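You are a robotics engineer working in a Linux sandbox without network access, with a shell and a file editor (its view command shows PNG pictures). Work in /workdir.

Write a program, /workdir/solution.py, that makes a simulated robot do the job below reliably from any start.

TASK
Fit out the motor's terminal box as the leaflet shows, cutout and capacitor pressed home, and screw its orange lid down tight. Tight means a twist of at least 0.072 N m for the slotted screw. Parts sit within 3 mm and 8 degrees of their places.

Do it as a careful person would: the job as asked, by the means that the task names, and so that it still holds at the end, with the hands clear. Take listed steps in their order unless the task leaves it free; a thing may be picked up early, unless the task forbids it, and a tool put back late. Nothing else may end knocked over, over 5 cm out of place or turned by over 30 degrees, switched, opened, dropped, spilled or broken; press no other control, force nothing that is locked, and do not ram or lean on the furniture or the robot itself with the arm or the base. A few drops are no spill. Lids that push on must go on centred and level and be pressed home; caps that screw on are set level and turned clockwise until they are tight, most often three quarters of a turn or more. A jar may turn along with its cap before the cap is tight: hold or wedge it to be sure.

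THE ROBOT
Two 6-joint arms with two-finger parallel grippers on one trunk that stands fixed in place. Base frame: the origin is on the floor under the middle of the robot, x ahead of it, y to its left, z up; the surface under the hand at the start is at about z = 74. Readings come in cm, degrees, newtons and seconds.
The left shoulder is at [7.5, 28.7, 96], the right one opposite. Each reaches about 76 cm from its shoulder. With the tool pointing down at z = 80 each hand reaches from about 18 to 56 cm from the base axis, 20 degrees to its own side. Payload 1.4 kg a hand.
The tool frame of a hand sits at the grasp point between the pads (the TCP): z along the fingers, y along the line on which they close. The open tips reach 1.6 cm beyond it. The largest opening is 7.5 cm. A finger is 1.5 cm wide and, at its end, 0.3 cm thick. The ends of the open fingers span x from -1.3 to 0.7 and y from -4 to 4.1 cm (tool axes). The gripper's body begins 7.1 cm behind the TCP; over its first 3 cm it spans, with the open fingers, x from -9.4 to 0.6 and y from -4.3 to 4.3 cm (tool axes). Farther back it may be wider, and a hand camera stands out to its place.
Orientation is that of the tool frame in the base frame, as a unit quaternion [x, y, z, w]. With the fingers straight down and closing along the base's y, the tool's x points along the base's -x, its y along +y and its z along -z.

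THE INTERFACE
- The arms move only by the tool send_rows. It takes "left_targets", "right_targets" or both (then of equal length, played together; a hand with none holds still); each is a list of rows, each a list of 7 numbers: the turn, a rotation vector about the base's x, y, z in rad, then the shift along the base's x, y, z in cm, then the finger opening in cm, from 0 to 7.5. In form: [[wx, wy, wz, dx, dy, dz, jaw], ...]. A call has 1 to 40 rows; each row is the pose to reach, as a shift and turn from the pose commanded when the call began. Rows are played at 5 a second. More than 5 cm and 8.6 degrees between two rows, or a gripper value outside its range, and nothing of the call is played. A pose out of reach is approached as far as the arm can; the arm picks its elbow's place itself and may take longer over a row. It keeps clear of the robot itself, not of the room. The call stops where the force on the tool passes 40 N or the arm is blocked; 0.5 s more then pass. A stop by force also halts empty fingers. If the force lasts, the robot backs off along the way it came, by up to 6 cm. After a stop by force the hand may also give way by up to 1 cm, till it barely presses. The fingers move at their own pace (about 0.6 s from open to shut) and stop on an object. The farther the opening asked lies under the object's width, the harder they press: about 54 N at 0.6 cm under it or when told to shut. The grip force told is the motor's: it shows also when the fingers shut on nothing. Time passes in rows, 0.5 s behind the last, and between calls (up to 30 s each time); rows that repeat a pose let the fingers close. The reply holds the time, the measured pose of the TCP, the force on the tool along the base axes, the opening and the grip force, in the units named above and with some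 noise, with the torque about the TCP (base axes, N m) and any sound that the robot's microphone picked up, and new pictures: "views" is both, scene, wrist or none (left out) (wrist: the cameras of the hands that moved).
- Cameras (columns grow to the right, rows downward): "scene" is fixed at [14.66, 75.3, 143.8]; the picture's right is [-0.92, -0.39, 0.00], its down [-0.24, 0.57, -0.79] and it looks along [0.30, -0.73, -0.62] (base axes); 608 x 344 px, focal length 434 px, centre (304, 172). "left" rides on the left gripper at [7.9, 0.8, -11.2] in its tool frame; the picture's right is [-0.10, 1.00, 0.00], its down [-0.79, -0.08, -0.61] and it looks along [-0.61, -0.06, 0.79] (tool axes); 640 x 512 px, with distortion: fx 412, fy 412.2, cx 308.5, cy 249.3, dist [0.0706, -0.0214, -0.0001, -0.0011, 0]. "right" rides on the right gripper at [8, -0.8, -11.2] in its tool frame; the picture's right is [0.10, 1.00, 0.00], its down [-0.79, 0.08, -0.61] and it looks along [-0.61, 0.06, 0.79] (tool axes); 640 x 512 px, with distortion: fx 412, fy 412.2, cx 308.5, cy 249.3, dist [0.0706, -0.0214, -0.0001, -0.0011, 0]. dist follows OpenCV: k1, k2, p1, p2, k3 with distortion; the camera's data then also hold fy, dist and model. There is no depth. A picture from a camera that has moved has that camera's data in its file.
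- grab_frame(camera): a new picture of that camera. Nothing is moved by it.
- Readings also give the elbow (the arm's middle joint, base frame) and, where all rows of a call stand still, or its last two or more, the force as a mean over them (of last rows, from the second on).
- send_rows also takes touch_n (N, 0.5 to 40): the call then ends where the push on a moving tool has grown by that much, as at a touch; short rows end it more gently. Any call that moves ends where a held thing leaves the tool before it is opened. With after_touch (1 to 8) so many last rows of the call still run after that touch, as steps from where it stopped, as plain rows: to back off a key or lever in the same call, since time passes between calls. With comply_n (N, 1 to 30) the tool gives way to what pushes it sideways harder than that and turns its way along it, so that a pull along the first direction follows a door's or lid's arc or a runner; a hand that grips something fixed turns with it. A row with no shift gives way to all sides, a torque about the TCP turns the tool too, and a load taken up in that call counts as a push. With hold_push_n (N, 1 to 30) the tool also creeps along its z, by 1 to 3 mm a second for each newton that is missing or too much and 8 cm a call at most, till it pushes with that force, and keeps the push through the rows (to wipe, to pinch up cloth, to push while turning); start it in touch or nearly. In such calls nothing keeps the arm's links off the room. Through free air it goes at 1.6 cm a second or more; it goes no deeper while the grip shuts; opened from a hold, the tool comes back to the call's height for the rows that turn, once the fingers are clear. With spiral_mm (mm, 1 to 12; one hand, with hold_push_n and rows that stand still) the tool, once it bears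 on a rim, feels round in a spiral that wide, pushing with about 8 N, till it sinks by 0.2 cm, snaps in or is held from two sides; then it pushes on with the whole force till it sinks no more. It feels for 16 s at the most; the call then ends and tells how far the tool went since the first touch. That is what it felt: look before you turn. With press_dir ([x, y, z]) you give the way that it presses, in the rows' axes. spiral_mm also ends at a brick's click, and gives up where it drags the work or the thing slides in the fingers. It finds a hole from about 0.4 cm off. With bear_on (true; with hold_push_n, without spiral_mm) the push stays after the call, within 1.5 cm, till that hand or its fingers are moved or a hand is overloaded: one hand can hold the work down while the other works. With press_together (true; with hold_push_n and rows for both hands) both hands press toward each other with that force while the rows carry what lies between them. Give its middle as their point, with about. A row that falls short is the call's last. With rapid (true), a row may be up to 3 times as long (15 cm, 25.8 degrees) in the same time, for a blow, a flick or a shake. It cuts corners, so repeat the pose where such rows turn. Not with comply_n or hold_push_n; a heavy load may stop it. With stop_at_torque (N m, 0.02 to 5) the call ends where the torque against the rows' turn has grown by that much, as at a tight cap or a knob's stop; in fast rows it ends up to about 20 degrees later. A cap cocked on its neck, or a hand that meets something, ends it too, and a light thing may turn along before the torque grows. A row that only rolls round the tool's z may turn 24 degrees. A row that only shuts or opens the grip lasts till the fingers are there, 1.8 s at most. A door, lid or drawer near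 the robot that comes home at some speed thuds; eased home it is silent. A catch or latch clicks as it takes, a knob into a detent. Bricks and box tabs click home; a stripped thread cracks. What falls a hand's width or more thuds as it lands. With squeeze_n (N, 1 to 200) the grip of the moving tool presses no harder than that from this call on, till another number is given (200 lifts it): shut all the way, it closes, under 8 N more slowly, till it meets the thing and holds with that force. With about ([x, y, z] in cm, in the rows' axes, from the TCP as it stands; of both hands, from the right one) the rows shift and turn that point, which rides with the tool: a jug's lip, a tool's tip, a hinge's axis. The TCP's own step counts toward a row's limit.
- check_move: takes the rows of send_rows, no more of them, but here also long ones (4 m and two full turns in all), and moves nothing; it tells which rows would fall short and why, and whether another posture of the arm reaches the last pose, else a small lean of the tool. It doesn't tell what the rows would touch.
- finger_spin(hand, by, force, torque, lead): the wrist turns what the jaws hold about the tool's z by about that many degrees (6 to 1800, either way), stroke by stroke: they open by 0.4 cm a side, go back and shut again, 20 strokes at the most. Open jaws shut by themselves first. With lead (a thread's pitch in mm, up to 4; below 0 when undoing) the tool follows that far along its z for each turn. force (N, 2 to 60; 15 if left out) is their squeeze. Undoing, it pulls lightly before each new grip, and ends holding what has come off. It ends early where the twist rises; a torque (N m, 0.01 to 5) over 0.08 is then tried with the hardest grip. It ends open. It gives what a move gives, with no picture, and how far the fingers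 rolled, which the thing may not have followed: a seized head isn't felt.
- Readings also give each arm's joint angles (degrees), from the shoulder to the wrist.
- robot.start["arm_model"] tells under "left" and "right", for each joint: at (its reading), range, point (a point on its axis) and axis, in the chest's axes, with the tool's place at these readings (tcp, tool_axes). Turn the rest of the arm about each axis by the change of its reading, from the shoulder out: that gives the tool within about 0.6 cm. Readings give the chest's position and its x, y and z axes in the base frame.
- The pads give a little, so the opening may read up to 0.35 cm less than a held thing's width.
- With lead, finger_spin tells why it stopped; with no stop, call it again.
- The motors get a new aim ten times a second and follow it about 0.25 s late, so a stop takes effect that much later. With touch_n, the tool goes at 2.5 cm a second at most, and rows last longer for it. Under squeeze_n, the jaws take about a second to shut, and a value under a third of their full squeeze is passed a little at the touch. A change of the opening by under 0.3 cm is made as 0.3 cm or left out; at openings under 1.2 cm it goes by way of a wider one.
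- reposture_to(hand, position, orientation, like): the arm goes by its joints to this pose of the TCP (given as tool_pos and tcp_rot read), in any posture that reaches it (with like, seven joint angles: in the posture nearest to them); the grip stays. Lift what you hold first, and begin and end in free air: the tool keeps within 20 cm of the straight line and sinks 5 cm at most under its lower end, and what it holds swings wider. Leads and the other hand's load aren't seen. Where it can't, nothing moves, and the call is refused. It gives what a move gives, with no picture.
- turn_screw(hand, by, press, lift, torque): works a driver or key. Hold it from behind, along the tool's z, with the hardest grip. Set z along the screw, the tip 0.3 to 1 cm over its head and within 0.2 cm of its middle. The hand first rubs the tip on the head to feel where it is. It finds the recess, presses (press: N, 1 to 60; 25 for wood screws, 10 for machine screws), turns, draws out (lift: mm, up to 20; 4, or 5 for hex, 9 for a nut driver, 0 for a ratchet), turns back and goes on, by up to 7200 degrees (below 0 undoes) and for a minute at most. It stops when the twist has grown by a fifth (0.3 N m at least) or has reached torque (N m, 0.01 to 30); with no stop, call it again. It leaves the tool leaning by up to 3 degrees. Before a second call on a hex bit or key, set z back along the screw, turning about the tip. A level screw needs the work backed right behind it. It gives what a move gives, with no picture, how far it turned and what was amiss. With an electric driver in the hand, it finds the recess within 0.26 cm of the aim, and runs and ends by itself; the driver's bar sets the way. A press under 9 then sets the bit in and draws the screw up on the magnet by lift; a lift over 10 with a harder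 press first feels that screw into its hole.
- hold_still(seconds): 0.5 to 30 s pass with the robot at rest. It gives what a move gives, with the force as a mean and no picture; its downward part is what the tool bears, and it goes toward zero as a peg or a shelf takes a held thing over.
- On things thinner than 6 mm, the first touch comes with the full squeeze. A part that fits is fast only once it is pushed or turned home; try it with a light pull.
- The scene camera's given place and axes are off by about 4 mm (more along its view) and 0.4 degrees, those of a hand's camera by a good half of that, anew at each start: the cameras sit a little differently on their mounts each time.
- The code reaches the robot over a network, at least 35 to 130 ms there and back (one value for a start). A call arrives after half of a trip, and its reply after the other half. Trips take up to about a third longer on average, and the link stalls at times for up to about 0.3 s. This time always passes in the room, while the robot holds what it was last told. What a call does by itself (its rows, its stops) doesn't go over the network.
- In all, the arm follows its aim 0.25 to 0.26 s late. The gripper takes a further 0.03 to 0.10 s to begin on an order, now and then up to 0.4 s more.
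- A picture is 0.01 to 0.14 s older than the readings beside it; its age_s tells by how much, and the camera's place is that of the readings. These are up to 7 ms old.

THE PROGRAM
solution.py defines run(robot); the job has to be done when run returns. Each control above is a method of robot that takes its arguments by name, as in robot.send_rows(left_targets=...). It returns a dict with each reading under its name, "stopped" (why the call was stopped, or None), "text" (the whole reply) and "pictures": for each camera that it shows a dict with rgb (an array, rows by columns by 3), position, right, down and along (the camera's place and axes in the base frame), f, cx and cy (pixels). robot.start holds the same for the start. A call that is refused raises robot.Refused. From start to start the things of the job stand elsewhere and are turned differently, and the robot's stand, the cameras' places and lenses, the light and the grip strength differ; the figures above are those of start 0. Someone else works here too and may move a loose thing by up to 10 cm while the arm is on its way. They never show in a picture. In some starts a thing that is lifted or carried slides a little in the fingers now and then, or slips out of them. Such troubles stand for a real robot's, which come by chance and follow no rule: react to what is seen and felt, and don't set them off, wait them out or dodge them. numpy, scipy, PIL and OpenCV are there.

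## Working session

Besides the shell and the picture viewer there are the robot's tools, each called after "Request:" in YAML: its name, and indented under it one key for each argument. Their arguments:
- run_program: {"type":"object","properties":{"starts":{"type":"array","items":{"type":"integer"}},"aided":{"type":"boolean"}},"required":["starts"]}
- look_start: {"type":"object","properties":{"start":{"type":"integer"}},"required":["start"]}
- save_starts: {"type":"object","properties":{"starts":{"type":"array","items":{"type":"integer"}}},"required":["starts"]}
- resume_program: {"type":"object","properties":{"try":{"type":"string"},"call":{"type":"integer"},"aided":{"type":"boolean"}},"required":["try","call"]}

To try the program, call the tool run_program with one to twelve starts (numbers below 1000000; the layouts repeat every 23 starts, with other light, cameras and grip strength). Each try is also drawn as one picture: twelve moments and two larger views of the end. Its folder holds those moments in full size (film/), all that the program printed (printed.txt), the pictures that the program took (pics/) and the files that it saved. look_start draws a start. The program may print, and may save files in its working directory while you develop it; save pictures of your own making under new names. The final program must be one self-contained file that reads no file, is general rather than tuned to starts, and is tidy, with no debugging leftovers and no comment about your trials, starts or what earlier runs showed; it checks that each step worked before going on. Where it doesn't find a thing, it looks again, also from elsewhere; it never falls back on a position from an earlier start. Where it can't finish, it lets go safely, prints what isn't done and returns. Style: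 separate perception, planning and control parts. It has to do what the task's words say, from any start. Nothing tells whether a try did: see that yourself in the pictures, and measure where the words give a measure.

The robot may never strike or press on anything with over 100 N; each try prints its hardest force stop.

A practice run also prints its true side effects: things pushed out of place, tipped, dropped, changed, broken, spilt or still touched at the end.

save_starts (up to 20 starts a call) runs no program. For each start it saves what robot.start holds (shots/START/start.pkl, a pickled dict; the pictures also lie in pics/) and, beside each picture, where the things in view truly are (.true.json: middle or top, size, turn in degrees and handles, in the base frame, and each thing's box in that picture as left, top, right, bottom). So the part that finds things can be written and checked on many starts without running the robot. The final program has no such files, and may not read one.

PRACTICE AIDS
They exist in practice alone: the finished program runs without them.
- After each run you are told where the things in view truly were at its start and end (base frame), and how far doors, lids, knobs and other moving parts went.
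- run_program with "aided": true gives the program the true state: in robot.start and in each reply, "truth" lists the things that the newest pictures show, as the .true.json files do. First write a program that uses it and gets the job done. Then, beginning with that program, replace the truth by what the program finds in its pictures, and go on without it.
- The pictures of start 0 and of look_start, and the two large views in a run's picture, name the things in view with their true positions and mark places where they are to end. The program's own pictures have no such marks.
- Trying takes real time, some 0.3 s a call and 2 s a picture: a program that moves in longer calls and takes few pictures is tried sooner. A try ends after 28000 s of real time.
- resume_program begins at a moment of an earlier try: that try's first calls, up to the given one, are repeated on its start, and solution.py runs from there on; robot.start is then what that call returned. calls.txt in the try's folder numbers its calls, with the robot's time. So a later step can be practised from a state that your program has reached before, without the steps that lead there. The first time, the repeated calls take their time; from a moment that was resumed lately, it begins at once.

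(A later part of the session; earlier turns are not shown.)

```bash
cd /workdir && cat src/37_bench.py
```

```text
# ======================================================================================
# Perception: the bench's wood, what stands on it, and which part lies where.
# ======================================================================================

TALLEST = 27
LEAFLET_WIDTH, LEAFLET_SLOPE = 42, 1.9


def hues(image):
    """How warm, how green and how bright each pixel is. The cameras flatten a bright red, which is made up for."""
    red, green, blue = np.moveaxis(image, -1, 0)
    total = red + blue + 4
    greenness = (2 * green - red - blue) / total - 0.06 * ramp(red, 150, 240)
    return np.stack([(red - blue) / total, greenness, (red + green + blue) / 3 + 1], -1)


def wood_colour(views, box):
    """The bench's warmth and greenness in these pictures, taken from a ring around the motor."""
    ring = np.vstack([circle(*box[:2, 3], TABLE_Z, radius, 90)[:, :3] for radius in (11, 15, 19)])
    seen = [hues(view.lookup(view.image, view.project(ring[in_sight(view, view.pose, ring, box)]))) for view in views]
    return np.median(np.vstack(seen), 0)[:2]


def ramp(values, low, high):
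    return np.clip((values - low) / (high - low), 0, 1).astype(np.float32)


def convex_outline(mask, share):
    """The convex hull of those pieces of a mask that have at least this share of the largest one's size."""
    _, labels, stats, _ = cv2.connectedComponentsWithStats(mask.astype(np.uint8))
    sizes = stats[:, cv2.CC_STAT_AREA] * (np.arange(len(stats)) > 0)
    hull = np.zeros(mask.shape, np.uint8)
    if sizes.max() > 0:
        fill_hull(hull, np.argwhere((sizes >= share * sizes.max())[labels])[:, ::-1])
    return hull > 0


class Tones:
    """A picture against the wood around each pixel: its warmth, its light, and maps of grey, brass, orange and
    wood. Orange may be paled by glare."""

    def __init__(self, view):
        warm, green, light = np.moveaxis(hues(view.image), -1, 0)
        warm = warm / view.wood[0]
        alike = (np.abs(green - view.wood[1]) < 0.04) & (warm > 0.55) & (warm < 1.25) & ~view.blind
        typical = alike & (np.abs(warm - 1) < 0.12)
        level = np.median(light[typical]) if typical.sum() > 500 else np.median(light)
        weight = grown(alike & (light < 2.2 * level) & (light > 0.3 * level), -2).astype(np.float32)

        def blurred(image):
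            small = cv2.resize(image.astype(np.float32), None, fx=0.125, fy=0.125, interpolation=cv2.INTER_AREA)
            return cv2.resize(cv2.GaussianBlur(small, (0, 0), 2.5), image.shape[::-1])

        share = blurred(weight) + 0.01
        self.warm = (warm * share / (blurred(weight * warm) + 0.01)).astype(np.float32)
        self.light = (light * share / (blurred(weight * light) + 0.01 * level)).astype(np.float32)
        seam = 2 * int(0.08 * view.focal[0] / max(view.pose[2, 3] - TABLE_Z, 10) + 0.6) + 1
        seamless = cv2.morphologyEx(self.light, cv2.MORPH_CLOSE, np.ones((seam, seam)))
        self.grey = np.maximum(ramp(self.warm, 0.9, 0.5) * ramp(self.warm, -1.6, -1.0), ramp(seamless, 0.47, 0.27))
        self.brass = ramp(self.warm, 1.1, 1.35) * ramp(self.light, 0.35, 0.6)
        glare = ramp(view.image[..., 0], 235, 250) * ramp(warm, 0.35, 0.55) * (~alike | (self.light > 1.15))
        self.orange = np.maximum(redness(view), 0.8 * glare)
        wood = alike & (np.abs(self.warm - 1) < 0.22) & (self.light > 0.4) & (self.light < 1.6)
        self.wood = cv2.medianBlur(wood.astype(np.uint8), 5) > 0
        self.beyond = ~grown(convex_outline(self.wood, 0.15), -2)


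@functools.lru_cache(maxsize=6)
def tones(view):
    return Tones(view)


class Clutter:
    """A map of the bench: where bare wood was seen, and how high unknown things may stand everywhere else."""

    def __init__(self, box, radius=62):
        self.steps = np.stack(np.meshgrid(*[np.arange(-radius, radius + 1)] * 2, 0, indexing="ij"), -1)[:, :, 0]
        self.pose, self.extent = shift(*box[:2, 3], TABLE_Z), np.array([radius, radius, TALLEST])
        self.cells = apply(self.pose, self.steps)
        self.free = np.zeros((TALLEST, *self.cells.shape[:2]), bool)
        self.bare, self.leaflet, self.slack = self.free[0].copy(), None, 0.0
        self.explained = {MOTOR: self.footprint(MOTOR, box, 3), PLATFORM: self.footprint(PLATFORM, np.eye(4), 1)}

    @property
    def known(self):
        """The places of the things that are known by themselves, and therefore left off the map."""
        return np.any(list(self.explained.values()), 0)

    def carve(self, view):
        """Marks the places as free beyond which the picture shows wood."""
        inner = cv2.distanceTransform(np.pad(tones(view).wood, 1).astype(np.uint8), cv2.DIST_L2, 3)[1:-1, 1:-1]
        for level, free in enumerate(self.free):
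            wanted = ~free & ~self.bare
            local = apply(inverse(view.pose), self.cells[wanted] + level * Z)
            pixels, depth = view.lens(local), local[:, 2]
            room = view.lookup(inner, pixels) * view.inside(pixels) * depth / view.focal[0]
            free[wanted] = (room > 0.25 + 0.012 * depth) & (depth > 3) & (depth < 75)
            self.bare = self.free[0].copy()

    def footprint(self, shape, pose, margin=2):
        mask = np.zeros(self.bare.shape, np.uint8)
        fill_hull(mask, (apply(pose, shape.points) - self.cells[0, 0])[:, 1::-1])
        return grown(mask, margin)

    def find_leaflet(self):
        """The pose of the leaflet's straight foot, which has bare wood before it and none behind; or None."""
        empty = (grown(grown(self.bare, 1), -1) | self.known | ~self.top).astype(np.float32)
        kernel = np.repeat(np.r_[[0.5] * 2, [-1.0] * 6][:, None], LEAFLET_WIDTH - 3, 1) / (LEAFLET_WIDTH - 3)
        middle, options = len(empty) // 2, [(0.5, None)]
        for turn in rz(heading(self.pose[:2, 3]) + np.arange(-60, 60, 1.5)):
            turned = ndimage.map_coordinates(empty, np.moveaxis(self.steps @ turn.T + middle, -1, 0)[:2], order=1, cval=1)
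            score = cv2.filter2D(turned, -1, kernel, anchor=(kernel.shape[1] // 2, 2))
            _, merit, _, (aside, back) = cv2.minMaxLoc(score[middle + 8 : middle + 40, middle - 30 : middle + 30])
            options.append((merit, self.pose @ frame(turn) @ shift(back + 8, aside - 30)))
        return max(options, key=first)[1]

    def past_leaflet(self, places):
        """How far places are behind the leaflet's foot, and how far beyond its ends."""
        back, aside, _ = np.moveaxis(apply(inverse(self.leaflet), places), -1, 0)
        return back, np.abs(aside) - LEAFLET_WIDTH / 2

    def rebuild(self):
        """Works out the bench's outline and the distances to the clutter. A thin shaft may have been carved
        away, so whatever is not low counts up to where a long stretch was seen to be free."""
        self.top = convex_outline(grown(grown(self.bare, -1), 1), 1.0)
        stretches = np.array([self.free[level : level + 8].all(0) for level in range(TALLEST - 8)])
        low, high = (np.where(free.any(0), free.argmax(0), TALLEST) for free in (self.free, stretches))
        height = np.where(grown(self.top, -1) & ~self.known, np.where(low > 5, high, low), 0)
        tall = grown(grown(height > 13, -1), 2)
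        height = np.where(tall, TALLEST, np.where(height > 1, np.clip(np.where(height > 13, low, height) - 2, 2, 11), 0))
        self.leaflet = self.find_leaflet() if self.leaflet is None else self.leaflet
        if self.leaflet is not None:
            back, beside = self.past_leaflet(self.cells)
            card = np.clip(LEAFLET_SLOPE * (back + 1.5), 2, TALLEST)
            height = np.where((back > -2) & (beside < 3), np.minimum(height, card), height)
            height = np.where((back > 0) & (back < 20) & (beside < 0), card, height)
        self.field = ndimage.distance_transform_edt(np.arange(TALLEST + 12) >= height[..., None]).astype(np.float32)

    def distance(self, points):
        return ndimage.map_coordinates(self.field, (points - self.cells[0, 0]).T, order=1, mode="nearest") + self.slack

    def cell(self, places):
        return tuple(np.clip(np.round(places - self.cells[0, 0])[..., :2], 0, len(self.bare) - 1).astype(int).T)

    def on_top(self, place):
        """Whether a place is on the open part of the bench."""
        back, beside = (0, 0) if self.leaflet is None else self.past_leaflet(place[None])
        return grown(self.top, 2)[self.cell(place)] and not (back > 1 and beside < 2)

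    def inland(self, places):
        """How far places are from the bench's edge."""
        return ndimage.distance_transform_edt(self.top)[self.cell(places)]

    def bare_around(self, places, radius):
        return grown(grown(grown(self.bare, 1), -1) | (self.known & self.top), -radius)[self.cell(places)]


class Spot:
    """A patch in one picture that might be a part: its place on the bench and its area in square cm."""

    def __init__(self, view, place, area, clearness):
        self.view, self.place, self.area, self.clearness = view, place, area, clearness


def off_bench(view, box):
    """The pixels that show the hand, the motor or what is beyond the bench."""
    ahead = apply(inverse(view.pose), [box[:3, 3] - 7 * Z])[0, 2] > 0
    return view.blind | tones(view).beyond | (view.paint(MOTOR, box, 4) & ahead)


def find_spots(view, box):
    """The grey or orange patches of a picture that have wood around them."""
    tone, hidden, spots = tones(view), off_bench(view, box), []
    for region, level, areas in ((tone.grey, 0.6, (0.25, 30)), (tone.orange, 1.5, (35, 260))):
        count, labels, stats, centres = cv2.connectedComponentsWithStats(((region > 0.5) & ~hidden).astype(np.uint8))
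        places = view.on_level(centres, TABLE_Z + level)
        distances = np.linalg.norm(places - view.pose[:3, 3], axis=1)
        depths = np.maximum(apply(inverse(view.pose), places)[:, 2], 1)
        area = stats[:, cv2.CC_STAT_AREA] * depths**3 / distances / view.focal.prod()
        for label in np.flatnonzero((area > areas[0]) & (area < areas[1]) & (distances < 65)):
            width = int(0.5 * view.focal[0] / distances[label]) + 1
            patch = np.pad(labels == label, 2 * width)
            ring = grown(patch, 2 * width) & ~grown(patch, width)
            seen = np.pad(~hidden, 2 * width)[ring]
            wood = np.pad(tone.wood & ~hidden, 2 * width)[ring]
            if label and seen.mean() > 0.3 and wood.sum() > 0.5 * seen.sum():
                spots.append(Spot(view, places[label], area[label], wood.mean() * wood.sum() / seen.sum() * 30 / (15 + distances[label])))
    return spots


def group_spots(spots):
    """Lists of the spots that show one and the same thing, the clearest first."""
    groups = []
    for spot in sorted(spots, key=lambda s: -s.clearness):
        apart = [np.linalg.norm((g[0].place - spot.place)[:2]) - 0.45 * np.sqrt(g[0].area) for g in groups]
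        apart = [a + 9 * ((g[0].area > 32) != (spot.area > 32)) for a, g in zip(apart, groups)]
        if apart and min(apart) < 1.1:
            groups[int(np.argmin(apart))].append(spot)
        else:
            groups.append([spot])
    return groups


def marks_score(view, part, pose):
    """How well the picture's colours agree with the part's white, black and brass faces, from -1 to 1."""
    if not part.marks:
        return 1.0 if part is LID else 0.6
    points, normals, colours = (np.array(column) for column in zip(*part.marks))
    eye = (inverse(pose) @ view.pose)[:3, 3]
    facing = np.sum(unit(eye - points) * normals, 1)
    pixels = view.project(points, pose)
    weight = np.clip(2.5 * facing - 0.8, 0, 1) * view.sees(pixels) * ~part.shape.hides(points, eye, 0.06)
    around = pixels[:, None] + np.vstack([np.zeros(2), CORNERS]) * 0.1 * view.focal[0] / np.linalg.norm(eye)
    light = ramp(sample(tones(view).light, around).max(1), 0.75, 1.15)
    warm = ramp(sample(tones(view).warm, around).max(1), 0.45, 0.8)
    brass = sample(tones(view).brass, around).max(1)
    shades = {"white": light * (1 - warm), "black": (1 - light) * (1 - brass), "brass": np.maximum(brass, light * warm)}
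    agree = np.select([colours == name for name in shades], list(shades.values()))
    return np.sum(weight * (2 * agree - 1)) / (weight.sum() + 0.5)


def part_region(view, part):
    if part is LID:
        return tones(view).orange
    return np.maximum(tones(view).grey, tones(view).brass) if part is CUTOUT else tones(view).grey


def rough_matches(view, part, poses, reach, hidden):
    """A score for each pose of a resting part, and the pose moved by up to reach cm to where it matches best."""
    vote = np.where(hidden, 0, 2 * part_region(view, part) - 1).astype(np.float32)
    pixels = int(reach * view.focal[0] / np.linalg.norm(poses[0][:3, 3] - view.pose[:3, 3])) + 1
    matches = [cover_score(view, part.shape, pose, vote, pixels) for pose in poses]
    return np.array([score + 0.25 * marks_score(view, part, pose) for score, pose in matches]), [m[1] for m in matches]


def refine_resting(view, part, pose, hidden):
    """The exact fit of a resting part from a rough pose."""
    prior = turned_belief(pose[:3, :3], (0.5, 0.5, 15), (1, 1, 0.2))
    fit = fit_shape(view, part.shape, pose, prior, (6, 4, 3), part_region(view, part), hidden)
    return fit_shape(view, part.shape, fit.pose, prior, (3, 2, 2), None, hidden, pose)


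class Thing:
    """A part as it lies on the bench; the lead is that of its score over any other way to lie."""

    def __init__(self, part, rest, pose, score=1.0, lead=1.0):
        self.part, self.rest, self.score, self.lead = part, rest, score, lead
        self.pose = part.resting(rest, pose[:3, 3], heading((pose @ inverse(part.rests[rest]))[:3, 0]))

    def on_box(self):
        return self.pose[2, 3] > RIM_Z - BOX_HEIGHT

    def shows_as(self, spot):
        near = np.linalg.norm((spot.place - self.pose[:3, 3])[:2]) < 1.6 + self.part.radius / 3
        return near and self.part.areas[0] < spot.area < self.part.areas[1]


def wood_around(view, part, pose, hidden):
    """The share of bare wood in a ring around a part's outline."""
    scale = view.focal[0] / np.linalg.norm(pose[:3, 3] - view.pose[:3, 3])
    ring = view.paint(part.shape, pose, int(0.8 * scale)) & ~view.paint(part.shape, pose, int(0.35 * scale)) & ~hidden
    return tones(view).wood[ring].sum() / (ring.sum() + 1.0)


def recognise(spots, part, box):
    """The part's best match to some spots of one thing, judged by all of them and fitted to the first."""
    ways = [(rest, yaw) for rest in range(len(part.rests)) for yaw in range(0, part.yaw_range(rest), 12)]
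    scores, matches = np.array([-0.04 * (rest > 0) for rest, _ in ways]), []
    for spot in spots:
        place = spot.view.on_level(spot.view.project([spot.place]), part.rests[0][2, 3])[0]
        hidden = off_bench(spot.view, box)
        poses = [part.resting(rest, place, yaw) for rest, yaw in ways]
        score, moved = rough_matches(spot.view, part, poses, 0.3 + part.radius / 3, hidden)
        scores += spot.clearness * score / sum(s.clearness for s in spots)
        matches.append((moved, hidden))
    best = int(scores.argmax())
    rest, yaw = ways[best]
    rivals = [s for s, (r, y) in zip(scores, ways) if r != rest or abs(wrap(y - yaw, part.yaw_range(r))) > 40]
    pose = refine_resting(spots[0].view, part, matches[0][0][best], matches[0][1]).pose
    alone = ramp(wood_around(spots[0].view, part, pose, matches[0][1]), 0.1, 0.5)
    return Thing(part, rest, pose, alone * scores[best], scores[best] - max(rivals))


def assign(groups, wanted, box):
    """The things that these groups of spots most likely are, as many of the wanted parts as can be found."""
    groups = [group for group in groups if group[0].clearness > 0.17]
    merit, things = np.zeros((len(groups), len(wanted))), {}
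    for row, group in enumerate(groups):
        support = min(1.0, 2 * sum(spot.clearness for spot in group)) ** 0.5
        for part in set(wanted):
            if part.areas[0] < group[0].area < part.areas[1]:
                things[row, part] = recognise(group[:4], part, box)
                merit[row, [w is part for w in wanted]] = max(support * things[row, part].score - 0.45, 0)
    return [things[row, wanted[k]] for row, k in zip(*linear_sum_assignment(-merit)) if merit[row, k] > 0]


def stands_out(view, part, pose):
    """How much a part's outline sets off its colour from the surroundings, and how sharp it is; each up to 1."""
    inner, outer = view.paint(part.shape, pose), view.paint(part.shape, pose, 5)
    inside, ring = (part_region(view, part)[mask & ~view.blind] for mask in (inner, outer & ~inner))
    pixels, normals = pixels_and_normals(view, silhouette(view, part.shape, pose), pose)
    sharp = ramp(find_edges(view.image, pixels, normals, 1.5)[1], 4, 30)[view.sees(pixels)]
    return inside.sum() / (len(inside) + 9) - ring.sum() / (len(ring) + 1), sharp.sum() / (len(sharp) + 4)


def refit_resting(view, part, pose, prior, reach):
    """The best of several fits of a part near a pose on the bench, by its edges or by its colour; None if none
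    matches. Bare metal may show only one of the two."""
    shifted = best_shift(view, part.shape, pose, reach)
    shifted[:3, 3] = view.on_level(view.project(shifted[None, :3, 3]), pose[2, 3])[0]
    covering = rough_matches(view, part, [pose], reach, view.blind)[1][0]
    fits = [fit_shape(view, part.shape, start, prior, (5, 3, 2, 2), anchor=pose) for start in (pose, shifted, covering)]
    if part is SCREW:
        fits.append(fit_shape(view, part.shape, covering, prior, (4, 3, 2), part_region(view, part), anchor=pose))
    scores = [fit.share / 2 + sum(stands_out(view, part, fit.pose)) - 0.2 if part is SCREW else fit.share for fit in fits]
    return fits[int(np.argmax(scores))].pose if max(scores) > 0.55 else None


def find_again(view, thing):
    """The exact pose of a thing in a close picture that should show it; None if it is not there."""
    prior = turned_belief(thing.pose[:3, :3], (0.5, 0.5, 8), (0.6, 0.6, 0.4))
    seen = refit_resting(view, thing.part, thing.pose, prior, 1.4)
    if seen is None or angle_between(seen, thing.pose) > 15:
        return None
    return frame(Thing(thing.part, thing.rest, seen).pose[:3, :3], seen[:3, 3])


def find_at_fingertips(view, thing):
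    """The pose of a thing on the bench in a picture taken with the fingertips resting on that. Where it doesn't
    stand out, it is taken to be on the line of sight to where it was last seen."""
    level = lowest_point(view.tool, view.opening) - 0.055
    height = thing.part.rests[thing.rest][2, 3] + level - TABLE_Z
    start = frame(thing.pose[:3, :3], view.on_level(view.project(thing.pose[None, :3, 3]), height)[0])
    seen = refit_resting(view, thing.part, start, turned_belief(start[:3, :3], (0.3, 0.3, 4), (0.4, 0.4, 0.005)), 1.2)
    return start if seen is None else seen


@functools.lru_cache(maxsize=2)
def bare_metal(view):
    return np.minimum(tones(view).grey, 1 - redness(view))


def fit_screw(view, shape, start, prior, reaches, **options):
    """The fit of a screw or of its head, whose share also counts how much of the head shows bare metal."""
    fit = fit_shape(view, shape, start, prior, reaches, **options)
    head = view.paint(HEAD, fit.pose) & ~view.blind
    fit.share = (fit.share + min(bare_metal(view)[head].sum() / (0.7 * head.sum() + 1), 1)) / 2
    return fit


def find_seated(view, part, pose, screens):
    """The pose of a part that should be at a pose, if the picture shows it there or close by; else None."""
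    fitter = fit_screw if part is SCREW else fit_shape
    starts = [pose, best_shift(view, part.shape, pose, 0.8, screens)]
    fits = [fitter(view, part.shape, s, belief(4, 0.3), (5, 3, 2, 2), anchor=pose, screens=screens) for s in starts]
    fit = max(fits, key=lambda f: f.share)
    return fit.pose if fit.share > 0.55 else None


def walls_in_view(view, box):
    """The long wall and the end wall that a picture shows well. At a glancing angle their edges merge."""
    eye = (inverse(box) @ view.pose)[:3, 3]
    return np.sign(eye[:2]) * (np.abs(eye[:2]) - (BOX_X, BOX_Y) > 0.3 * eye[2])


def track_box(view, shape, known, prior, screens, wide):
    """The fit of the open or closed box near a known pose. Long edges can hold a fit that is off along them, so
    it is also tried from beside; a poor one, or a wide search, from farther off and turned."""

    def best_from(starts):
        return max((fit_shape(view, shape, s, prior, (7, 5, 3, 2, 2), screens=screens) for s in starts), key=lambda f: f.share)

    fit = best_from([known, best_shift(view, shape, known, 1.2, screens)])
    if fit.share < 0.88:
        beside = best_from(fit.pose @ shift(*step * way) for step in (-0.7, -0.35, 0.35, 0.7) for way in (X, Y))
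        fit = beside if beside.share > fit.share + 0.03 else fit
    if fit.share < (0.8 if wide else 0.7):
        turns, reach = (np.arange(-30, 31, 3), 11) if wide else (np.arange(-7.5, 8, 2.5), 2)
        pushed = best_from(best_shift(view, shape, known @ frame(rz(turn)), reach, screens) for turn in turns)
        fit = pushed if pushed.share > max(fit.share + 0.12, 0.66) and pushed.count > 60 else fit
    return fit


def lid_on_box(view, box):
    """The lid's pose in the box's frame, from a picture that shows a wall under it; None if it shows none."""
    starts = [best_shift(view, LID.shape, box @ frame(tilt), 1.2) for tilt in (np.eye(3), rx(3), rx(-3), ry(3), ry(-3))]
    lid = max((fit_shape(view, LID.shape, s, belief(3, 0.7), (8, 5, 3, 2, 2)) for s in starts), key=lambda f: f.share)
    under, screens = frame(box[:3, :3], lid.pose[:3, 3]), [(LID.shape, lid.pose)]
    starts = [under, best_shift(view, WALLS, under, 0.8, screens)]
    fits = [fit_shape(view, WALLS, s, belief(0.6, (0.15, 0.4, 0.3)), (5, 3, 2, 2), anchor=under, screens=screens) for s in starts]
    walls = max(fits, key=lambda f: f.share)
    clear = min(lid.share, walls.share) > 0.78 and walls.information[4, 4] > 0.03**-2
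    return inverse(walls.pose) @ lid.pose if clear else None


def head_height(view, hole, screens):
    """How high a screw's head stands over its hole; None if the picture shows none."""
    prior = belief(0.3, (0.05, 0.05, 0.2))
    fits = [fit_screw(view, HEAD, hole @ shift(z=z), prior, (4, 3, 2, 2), screens=screens) for z in (0.0, 0.2, 0.4, 0.6)]
    fit = max(fits, key=lambda f: f.share)
    return (inverse(hole) @ fit.pose)[2, 3] if fit.share > 0.7 else None


def fit_held_screw(view, grip, along_sight, screens):
    """A screw is too small for its distance or its lean to be measured: it is only moved across the line of sight."""
    prior = turned_belief(along_sight.T @ grip[:3, :3], (0.5, 0.03, 0.5), (0.15, 0.04, 0.01))
    starts = [view.tool @ shift(*along_sight @ (x, 0, 0)) @ grip for x in (0, -0.25, 0.25, -0.5, 0.5, -0.75, 0.75)]
    starts += [fit_shape(view, SCREW.shape, s, prior, (5, 3, 2), bare_metal(view), screens=screens).pose for s in starts[:3]]
    fits = [fit_screw(view, SCREW.shape, start, prior, (3, 2, 2), screens=screens) for start in starts]
    most, known = max(fit.count for fit in fits) + 1, starts[0][:3, 3]
    return max(fits, key=lambda fit: fit.share + 0.4 * fit.count / most - 0.4 * np.linalg.norm(fit.pose[:3, 3] - known))


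def fit_held(view, part, grip, screens=()):
    """The fit of a part in the fingers. Where it no longer matches the known grip, it has slid or turned. Its size
    in the picture tells how far away it is."""
    along_sight = ry(heading((grip - inverse(view.tool) @ view.pose)[[2, 0], 3]))
    if part is SCREW:
        return fit_held_screw(view, grip, along_sight, screens)
    prior = turned_belief(along_sight.T @ grip[:3, :3], 0.5, (0.15, 0.04, 0.15))
    fits = [fit_shape(view, part.shape, view.tool @ grip, prior, (4, 3, 2, 2), screens=screens)]
    if fits[0].share < 0.8:
        prior = turned_belief(along_sight.T @ grip[:3, :3], (1.5, 8, 1.5), (0.3, 0.04, 0.3))
        slides = [along_sight @ (x, 0, z) for x in (-0.4, 0, 0.4) for z in ((0, 0.4, 0.8) if part is LID else (0,))]
        slides += [-drop * view.tool[2, :3] * (1, 0, 1) for drop in (0.5, 1.0, 1.5, 2.0) if drop < part.radius / 2]
        turned = [frame(ry(turn)) @ shift(z=-1) @ grip for turn in ((-30, -15, 15, 30) if part is LID else (-15, 15))]
        for start in [shift(*slide) @ grip for slide in slides] + [shift(z=1) @ t for t in turned]:
            fits.append(fit_shape(view, part.shape, view.tool @ start, prior, (10, 7, 4, 3, 2, 2), screens=screens))
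    return max(fits, key=lambda fit: fit.share + 0.1 * (fit is fits[0]))
```

```bash
cd /workdir && cat src/40_planning.py | sed -n 1,360p
```

```text
# ======================================================================================
# Planning: what is in the way, free paths, viewpoints, grasps and regrasps.
# ======================================================================================

FAR, BENCH_SPARE, BENCH_RISE, RAKE_RISE = 4.0, 1.2, 2.5, 1.2
STROKE_OPENING, STROKE_LIFT = 1.8, 1.5
JOINT_REACH = np.array([40.0, 40.0, 35.0, 22.0, 16.0, 10.0])


class Obstacle:
    """A cuboid whose edges along its z may be rounded, as far as to a cylinder."""

    def __init__(self, pose, half, rounding=0.0):
        self.pose, self.half, self.rounding = pose, np.array(half, float), rounding
        self.extent = np.abs(pose[:3, :3]) @ self.half

    def distance(self, points):
        out = np.abs((points - self.pose[:3, 3]) @ self.pose[:3, :3]) - self.half
        section = out[:, :2] + self.rounding
        side = np.linalg.norm(np.maximum(section, 0), axis=1) + np.minimum(section.max(1), 0) - self.rounding
        return np.hypot(np.maximum(side, 0), np.maximum(out[:, 2], 0)) + np.minimum(np.maximum(side, out[:, 2]), 0)


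def bounds(pose, points):
    low, high = np.min(points, 0), np.max(points, 0)
    return Obstacle(pose @ frame(pos=(low + high) / 2), (high - low) / 2)


def part_obstacles(part, pose):
    if part is CAPACITOR:
        return [Obstacle(pose @ frame(rx(90), (0, -0.2, 0)), (1.5, 1.5, 3.1), 1.5)]
    return [bounds(pose, solid) for solid in part.shape.solids] if part is LID else [bounds(pose, part.shape.points)]


def motor_obstacles(box, slack):
    def barrel(y0, y1, radius):
        return Obstacle(box @ frame(rx(90), (0, (y0 + y1) / 2, -8.3)), (radius, radius, (y1 - y0) / 2), radius)

    things = [barrel(-7, 7, 5.7 - slack), barrel(7, 10, 5.0 - slack), barrel(-9.6, -7, 3.6), barrel(-11.8, -9, 0.8)]
    things += [bounds(box, MOTOR_FOOT)] + [bounds(box, s) for s in BOX.solids]
    things += [Obstacle(box @ shift(x, y, -1.2), (0.6, 0.6, 1.2), 0.6) for x, y, _ in HOLES]
    things += [bounds(box, cuboid(-0.9, 0.9, -1.1, 1.1, -0.6, 0) + SOCKET)]
    for side in (-1, 1):
        things += [bounds(box, cuboid(x - 0.25, x + 0.25, side, side * 1.8, 0, 2.1) + CLIPS) for x in (-1.65, 1.65)]
    return things


DECK = bounds(np.eye(4), np.vstack([PLATFORM.points - 0.3, PLATFORM.points + 0.3]))
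STAND = [DECK, Obstacle(shift(-3, 0, 130), (4, 4, 42), 4), Obstacle(shift(5, 0, 60), (9, 9, 27), 9)]
ARM_RADII = np.array([3.9, 3.3, 4.5, 4, 4, 4.5, 5, 5, 4, 4, 4])


def ball_grid(xs, ys, z, radius):
    return [(x, y, z, radius) for x in xs for y in ys]


def hand_balls(name, opening):
    """Spheres (x, y, z, radius) in the tool's frame that stand for the fingers, the gripper and its camera."""
    sections, balls = np.vstack([FINGER, FINGER_ROOT[1:]])[::-1], []
    for z in (1.37, 1.0, 0.55, 0.0, -0.7, -1.5, -2.4, -3.5, -4.8, -6.2):
        back, front, thick = (np.interp(z, sections[:, 0], sections[:, k]) for k in (1, 2, 3))
        count = int(np.ceil((front - back - thick) / max(0.45, 0.9 * thick))) + 1
        xs = np.linspace(back + thick / 2, front - thick / 2, count)
        balls += ball_grid(xs, np.array([-1, 1]) * (opening + thick) / 2, z, thick / 2 * (1 if z > -1 else 1.25))
    balls += ball_grid(np.linspace(-8.3, -0.5, 4), np.linspace(-3.3, 3.3, 4), -8.5, 1.9)
    camera = CAMERA_MOUNT[name][:3, 3] - CAMERA_MOUNT[name][:3, 2]
    balls += [(*camera, 2.4), (-4.4, 0, -12.5, 3.7), (-4.4, 0, -16.6, 4.0)]
    return np.array(balls + ball_grid((0.8, 2.8, 4.8), (camera[1] / 2,), -12.0, 1.1))


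def carried_balls(part, grip):
    axes = [np.linspace(a, b, int((b - a) / 1.6) + 2) for a, b in zip(part.low, part.high)]
    points = np.stack(np.meshgrid(*axes), -1).reshape(-1, 3)
    return np.c_[apply(grip, points), np.full(len(points), 0.1)]


def place_balls(arm, postures, balls):
    """Centres and radii of the hand's spheres and then the arm's, for an array of postures."""
    tool, axes, joints = arm.chain(postures)
    shoulder, elbow, pitch, wrist = (joints[:, k] for k in (1, 2, 3, 4))
    links = [wrist + 6.0 * axes[:, 4], wrist + 3.5 * axes[:, 4]]
    links += [pitch + t * (elbow - pitch) for t in (0, 0.2, 0.4, 0.6, 0.8, 1)]
    links += [shoulder + t * (elbow - shoulder) for t in (0.7, 0.45, 0.2)]
    return np.concatenate([apply(tool, balls[:, :3]), np.stack(links, 1)], 1), np.r_[balls[:, 3], ARM_RADII]


def arm_obstacles(arm, posture, opening):
    """An arm at rest, for the other one to keep away from."""
    tool, _, joints = arm.chain(posture)
    things = [bounds(tool, cuboid(-9.4, 1, -3 - opening / 2, 3 + opening / 2, -20, TIP_Z))]
    things += [bounds(tool, cuboid(0, 11, -3, 3, -14.5, -9.5))]
    for a, b in zip(joints[1:4], joints[2:5]):
        turn = Rotation.align_vectors([b - a], [Z])[0].as_matrix()
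        things.append(Obstacle(frame(turn, (a + b) / 2), (5.5, 5.5, np.linalg.norm(b - a) / 2 + 5), 5.5))
    return things


class Space:
    """The room in which one arm may move."""

    def __init__(self, arm, obstacles, floor=TABLE_Z):
        self.arm, self.name, self.obstacles, self.floor = arm, arm.name, STAND + list(obstacles), floor

    def distance(self, points, reach):
        """How far points are from the nearest obstacle, where that is less than reach."""
        gap = np.full(len(points), float(reach))
        low, high = points.min(0) - reach, points.max(0) + reach
        for thing in self.obstacles:
            centre = thing.pose[:3, 3]
            if np.all(centre + thing.extent > low) and np.all(centre - thing.extent < high):
                near = np.flatnonzero(np.abs(points[:, 2] - centre[2]) < thing.extent[2] + reach)
                near = near[np.all(np.abs(points[near, :2] - centre[:2]) < thing.extent[:2] + reach, 1)]
                gap[near] = np.minimum(gap[near], thing.distance(points[near]))
        return gap

    def gaps(self, postures, balls):
        """The clearance of each of the hand's spheres, then of the arm's, for each posture."""
        centres, radii = place_balls(self.arm, postures, balls)
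        gap = self.distance(centres.reshape(-1, 3), FAR + 5).reshape(centres.shape[:2])
        gap = np.minimum(gap, centres[..., 2] - self.floor)
        hand = slice(0, len(balls))
        for own in (centres[:, -1:], centres[:, -2:-1], centres[:, -3:-2], self.arm.base - 2 * Z):
            gap[:, hand] = np.minimum(gap[:, hand], np.linalg.norm(centres[:, hand] - own, axis=2) - 5.5)
        return np.minimum(gap - radii, FAR)[:, :-1]

    def clearance(self, postures, balls):
        return self.gaps(np.atleast_2d(postures), balls).min(1)

    def strain(self, postures):
        """A cost that grows towards the joints' limits and a straight elbow; infinite beyond them."""
        room = self.arm.room(postures)
        bend = np.degrees(postures[..., 2] - JOINT_LOW[2])
        cost = (np.maximum(11 - room, 0) / 6) ** 2 + (np.maximum(26 - bend, 0) / 15) ** 2
        return np.where(room > 3, cost, np.inf)

    def work_cost(self, tools, opening, touch=0.1, penalty=np.inf):
        """The cost of working at these tool poses. Only the fingertips may come as close as touch; whatever comes
        too close adds the penalty."""
        postures = self.arm.solve(tools)
        cost = self.strain(postures)
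        open_ = np.flatnonzero(np.isfinite(cost))
        if len(open_):
            balls = hand_balls(self.name, opening)
            need = np.r_[np.interp(balls[:, 2], (-7, -2, 0.5), (0.6, 0.3, touch)), np.ones(len(ARM_RADII) - 1)]
            spare = (self.gaps(postures[open_], balls) - need) / (need + 0.3 - touch)
            least = spare.min(1)
            cost[open_] += 1.5 * np.maximum(1 - least, 0) ** 2 + np.where(least > 0, 0, penalty)
        return cost

    def in_view(self, tools, point):
        """Whether the hand's camera has a free line of sight to a point from these tool poses."""
        cameras = (tools @ CAMERA_MOUNT[self.name])[:, None, :3, 3]
        way = cameras + np.linspace(0.2, 0.9, 8)[:, None] * (point - cameras)
        return self.distance(way.reshape(-1, 3), 1).reshape(len(tools), -1).min(1) > 0.3


def resampled(path, step):
    """Postures at even steps along a path, with its two ends."""
    way = np.r_[0, np.cumsum(np.linalg.norm(np.diff(path, axis=0) * JOINT_REACH, axis=1))]
    at = np.linspace(0, way[-1], int(way[-1] / step) + 2)
    return np.stack([np.interp(at, way, angles) for angles in np.transpose(path)], 1)


def between(a, b):
    return resampled([a, b], 1.5)[1:]


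class Route:
    """The search for postures from start to goal that keep a margin, except near these two."""

    def __init__(self, space, start, goal, balls, margin, rng):
        self.space, self.balls, self.margin, self.rng = space, balls, margin, rng
        self.ends = np.array([start, goal])
        self.at_ends = space.clearance(self.ends, balls) - 0.15

    def free_count(self, steps):
        """How many of these postures are free before the first that is not."""
        away = np.linalg.norm((steps[:, None] - self.ends) * JOINT_REACH, axis=2)
        need = np.minimum(self.margin, (self.at_ends + 0.06 * self.margin * away).min(1))
        for begin in range(0, len(steps), 12):
            blocked = self.space.clearance(steps[begin : begin + 12], self.balls) < need[begin : begin + 12]
            if blocked.any():
                return begin + blocked.argmax()
        return len(steps)

    def grow(self, tree, target):
        """Extends a tree of paths towards a posture; returns the share of the way that it got."""
        path = min(tree, key=lambda p: np.linalg.norm((p[-1] - target) * JOINT_REACH))
        steps = between(path[-1], target)
        count = self.free_count(steps)
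        if count:
            tree.append(np.vstack([path, steps if count == len(steps) else steps[: count * 2 // 3 + 1]]))
        return count / len(steps)

    def straightened(self, path):
        """A path with as few detours of any joint as random short cuts leave."""
        for _ in range(80):
            i, j = np.sort(np.clip(self.rng.integers(-5, len(path) + 5, 2), 0, len(path) - 1))
            joints = self.rng.random(6) < self.rng.choice([0.3, 0.7, 1.0])
            if j - i > 2 and joints.any():
                cut = resampled(np.where(joints, np.linspace(path[i], path[j], j - i + 1), path[i : j + 1]), 1.5)
                if self.free_count(cut) == len(cut):
                    path = np.vstack([path[:i], cut, path[j + 1 :]])
        return path

    def find(self, rounds):
        trees = [[end[None]] for end in self.ends]
        if self.grow(trees[0], self.ends[1]) == 1:
            return self.ends
        low, high = self.space.arm.limits()
        low, high = np.minimum(low + 0.07, self.ends.min(0)), np.maximum(high - 0.07, self.ends.max(0))
        for k in range(rounds):
            own, other, spread = trees[k % 2], trees[1 - k % 2], self.rng.choice([0.15, 0.4, 0.9])
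            target = np.clip(self.ends[k % 2] + self.rng.normal(0, spread, 6) - (0, spread, 0, 0, 0, 0), low, high)
            if self.grow(own, target) > 0 and self.grow(other, own[-1][-1]) == 1:
                return resampled(self.straightened(np.vstack([trees[0][-1], trees[1][-1][-2::-1]])), 2.8)
        return None


def way_out(space, posture, balls, later):
    """Postures on a straight way up or back from one that is close to things, to where the later spheres have room."""
    tool, best = space.arm.forward(posture), (space.clearance(posture, later)[0] + 0.1, posture[None])
    for way in (Z, unit(Z - tool[:3, 2]), -tool[:3, 2]) * bool(best[0] < 2.3):
        line = np.vstack([posture, space.arm.solve(frame(pos=np.outer(np.arange(1, 6), way)) @ tool)])
        smooth = (np.abs(np.diff(line, axis=0)).max(1) < 0.25) & (space.arm.room(line[1:]) > 2)
        for last in 1 + np.flatnonzero(np.cumprod(smooth & (np.diff(space.clearance(line, balls)) > -0.1))):
            best = max(best, (min(space.clearance(line[last], later)[0], 2.5) - 0.03 * last, line[: last + 1]), key=first)
    return best[1]


def plan_path(space, start, goal, balls, rng):
    """Postures that lead to a goal, closely spaced near things so that the arm goes slowly there; or None."""
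    for margin, rounds in ((3.0, 120), (1.8, 250), (0.9, 400)):
        path = Route(space, start, goal, balls, margin, rng).find(rounds)
        if path is not None:
            legs = [resampled(path[k : k + 2], 1.2)[1:] for k in range(len(path) - 1)]
            return np.vstack([leg[np.r_[space.clearance(leg, balls)[:-1] < 1.8, True]] for leg in legs])
    return None


Grasps = collections.namedtuple("Grasps", "tool width cost")


@functools.lru_cache(maxsize=None)
def all_grasps(part):
    """All ways to hold a part: the tool's pose in the part's frame, the width and a cost for each."""
    tools, widths, costs = [], [], []
    for rank, (axis, width, centres) in enumerate(part.holds):
        across = unit(np.cross(axis, X if axis[1] else Y))
        for side in (axis, -axis):
            turns = np.array([np.cross(side, across), side, across]).T @ ry(np.arange(0, 360, 5))
            for off_centre, centre in enumerate(centres):
                for shallow, (x, z) in enumerate(part.pads):
                    tools.append(frame(turns, centre - turns @ (x, 0, z)))
                    widths += [width] * len(turns)
                    costs += [0.3 * rank + 0.4 * shallow + 0.6 * (off_centre > 0)] * len(turns)
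    return Grasps(np.vstack(tools), np.array(widths), np.array(costs))


def lean_of(tools):
    return np.degrees(np.arccos(np.clip(-tools[..., 2, 2], -1, 1)))


def lean_cost(tools):
    """Upright tools are preferred, and those whose camera looks down on the work."""
    lean = lean_of(tools)
    sight = np.degrees(np.arccos(np.clip(0.5 * tools[..., 2, 0] - 0.866 * tools[..., 2, 2], -1, 1)))
    return np.where(lean < 66, (lean / 40) ** 2 + (sight / 65) ** 4, np.inf)


class Station:
    """A pose at which a part is taken or left, with the jaws' spare opening, the height to come from, how near
    the fingertips may come to things, the tool's lean beyond which the part is hard to keep hold of, and the
    station at which the part comes to rest once it is let go."""

    def __init__(self, pose, spare, rise, touch=0.1, steepest=90):
        self.pose, self.spare, self.rise, self.touch, self.steepest = pose, spare, rise, touch, steepest
        self.settles = self

    def rough_costs(self, space, grasps):
        tools = self.pose @ grasps.tool
        cost = lean_cost(tools) + 0.8 * np.maximum(lean_of(tools) - self.steepest, 0)
        open_ = np.flatnonzero(np.isfinite(cost))
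        cost[open_] += space.strain(space.arm.solve(tools[open_]))
        if DECK.distance(self.pose[None, :3, 3])[0] < 16:
            cameras = (shift(z=self.rise) @ tools @ CAMERA_MOUNT[space.name])[:, :3, 3]
            for share in np.linspace(0.2, 0.9, 8):
                cost[DECK.distance(cameras + share * (self.pose[:3, 3] - cameras)) < 0.6] = np.inf
        return cost

    def costs(self, space, grasps, wanted):
        """The cost of each wanted grasp here, with the straight way up from it."""
        cost = np.where(wanted, self.rough_costs(space, grasps), np.inf)
        for width in np.unique(grasps.width):
            opening = min(width + self.spare, FULL_OPENING)
            for height, weight in ((0, 1.0), (self.rise, 0.3), (self.rise / 3, 0.0)):
                open_ = np.flatnonzero(np.isfinite(cost) & (grasps.width == width))
                more = space.work_cost(shift(z=height) @ self.pose @ grasps.tool[open_], opening, self.touch)
                cost[open_] += np.where(np.isfinite(more), weight * np.minimum(more, 99), np.inf)
        return cost


def on_bench(part, pose):
    return Station(pose, BENCH_SPARE, BENCH_RISE, -0.05 if part is SCREW else 0.15)


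def bench_stops(part, rests, space, clutter, box, count=4):
    """Stations at free places of the bench, in every direction that fits: some that are easy to reach for each
    arm, and some for both. A part that has to be turned over may also be let go while it still leans."""
    steps, core = np.arange(-38, 39), min(part.radius, part.high[0] + 1.0)
    places = np.array([(x, y, 0) for x in steps for y in steps]) + (*box[:2, 3], TABLE_Z + 0.5)
    places = places[clutter.bare_around(places, max(int(core), 4))]
    room = space.distance(places, 20) - core
    left, right = (np.abs(np.linalg.norm((places - base)[:, :2], axis=1) - 36) for base in ARM_BASE.values())
    merit = np.where(room > 1.0, 3 * np.sqrt(room.clip(0, 10)), -np.inf) - 0.8 * np.maximum(9 - clutter.inland(places), 0)
    ways = [(rest, twin) for rest in rests for twin in ((0, 180) if part.yaw_range(rest) > 180 and rest else (0,))]
    poses, body = [], carried_balls(part, np.eye(4))[:, :3]
    for effort in [np.maximum(left, right), left, right] * count:
        if np.isfinite(merit).any():
            place = places[np.argmax(merit - 0.3 * effort)]
            merit[np.linalg.norm(places - place, axis=1) < 6] = -np.inf
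            poses += [part.resting(rest, place, yaw) @ frame(rz(twin)) for yaw in range(0, 360, 30) for rest, twin in ways]
    stops = [on_bench(part, pose) for pose in poses if space.distance(apply(pose, body), 3).min() > 1.3]
    turned_over = any(0 < rest < len(FLAT_RESTS) for rest in rests)
    for flat, tip in zip(stops * turned_over, itertools.cycle((ry(13), rx(13), ry(-13), rx(-13), ry(13)))):
        tipped = flat.pose @ frame(tip)
        if np.abs(flat.pose[2, :3]).max() > 0.99:
            stops.append(on_bench(part, shift(z=TABLE_Z - apply(tipped, part.shape.points)[:, 2].min()) @ tipped))
            stops[-1].settles = flat
    return stops


class Move:
    """One pick and place: by which hand, with which grasp, and whereto. The jaws come with the tool at a pose in
    the part's frame; if that is askew, they turn the part as they shut and it ends with another grip. A move with
    a stroke doesn't grip at all, but rakes the part along the bench."""

    def __init__(self, hand, tool, width, target, final, cost):
        self.hand, self.tool, self.width, self.target, self.final, self.cost = hand, tool, width, target, final, cost
        self.grip, self.opening, self.askew, self.sink = inverse(tool), min(width + BENCH_SPARE, FULL_OPENING), False, 0.0
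        self.stroke = None

    def doubtful(self):
        return self.askew and self.cost > 8


def plan_moves(part, source, goals, stops, spaces, bias=0.0):
    """The cheapest chain of moves from a station to one of the goals, by way of stops on the bench if needed."""
    grasps = all_grasps(part)
    own = np.tile(grasps.cost + 4.0, len(spaces))
    everything = np.ones(len(own), bool)

    def exact(station, wanted):
        return np.concatenate([station.costs(s, grasps, w) for s, w in zip(spaces, np.split(wanted, len(spaces)))])

    def move(column, target, final, cost):
        hand, index = divmod(column, len(grasps.cost))
        return Move(spaces[hand].name, grasps.tool[index], grasps.width[index], target, final, cost)
```

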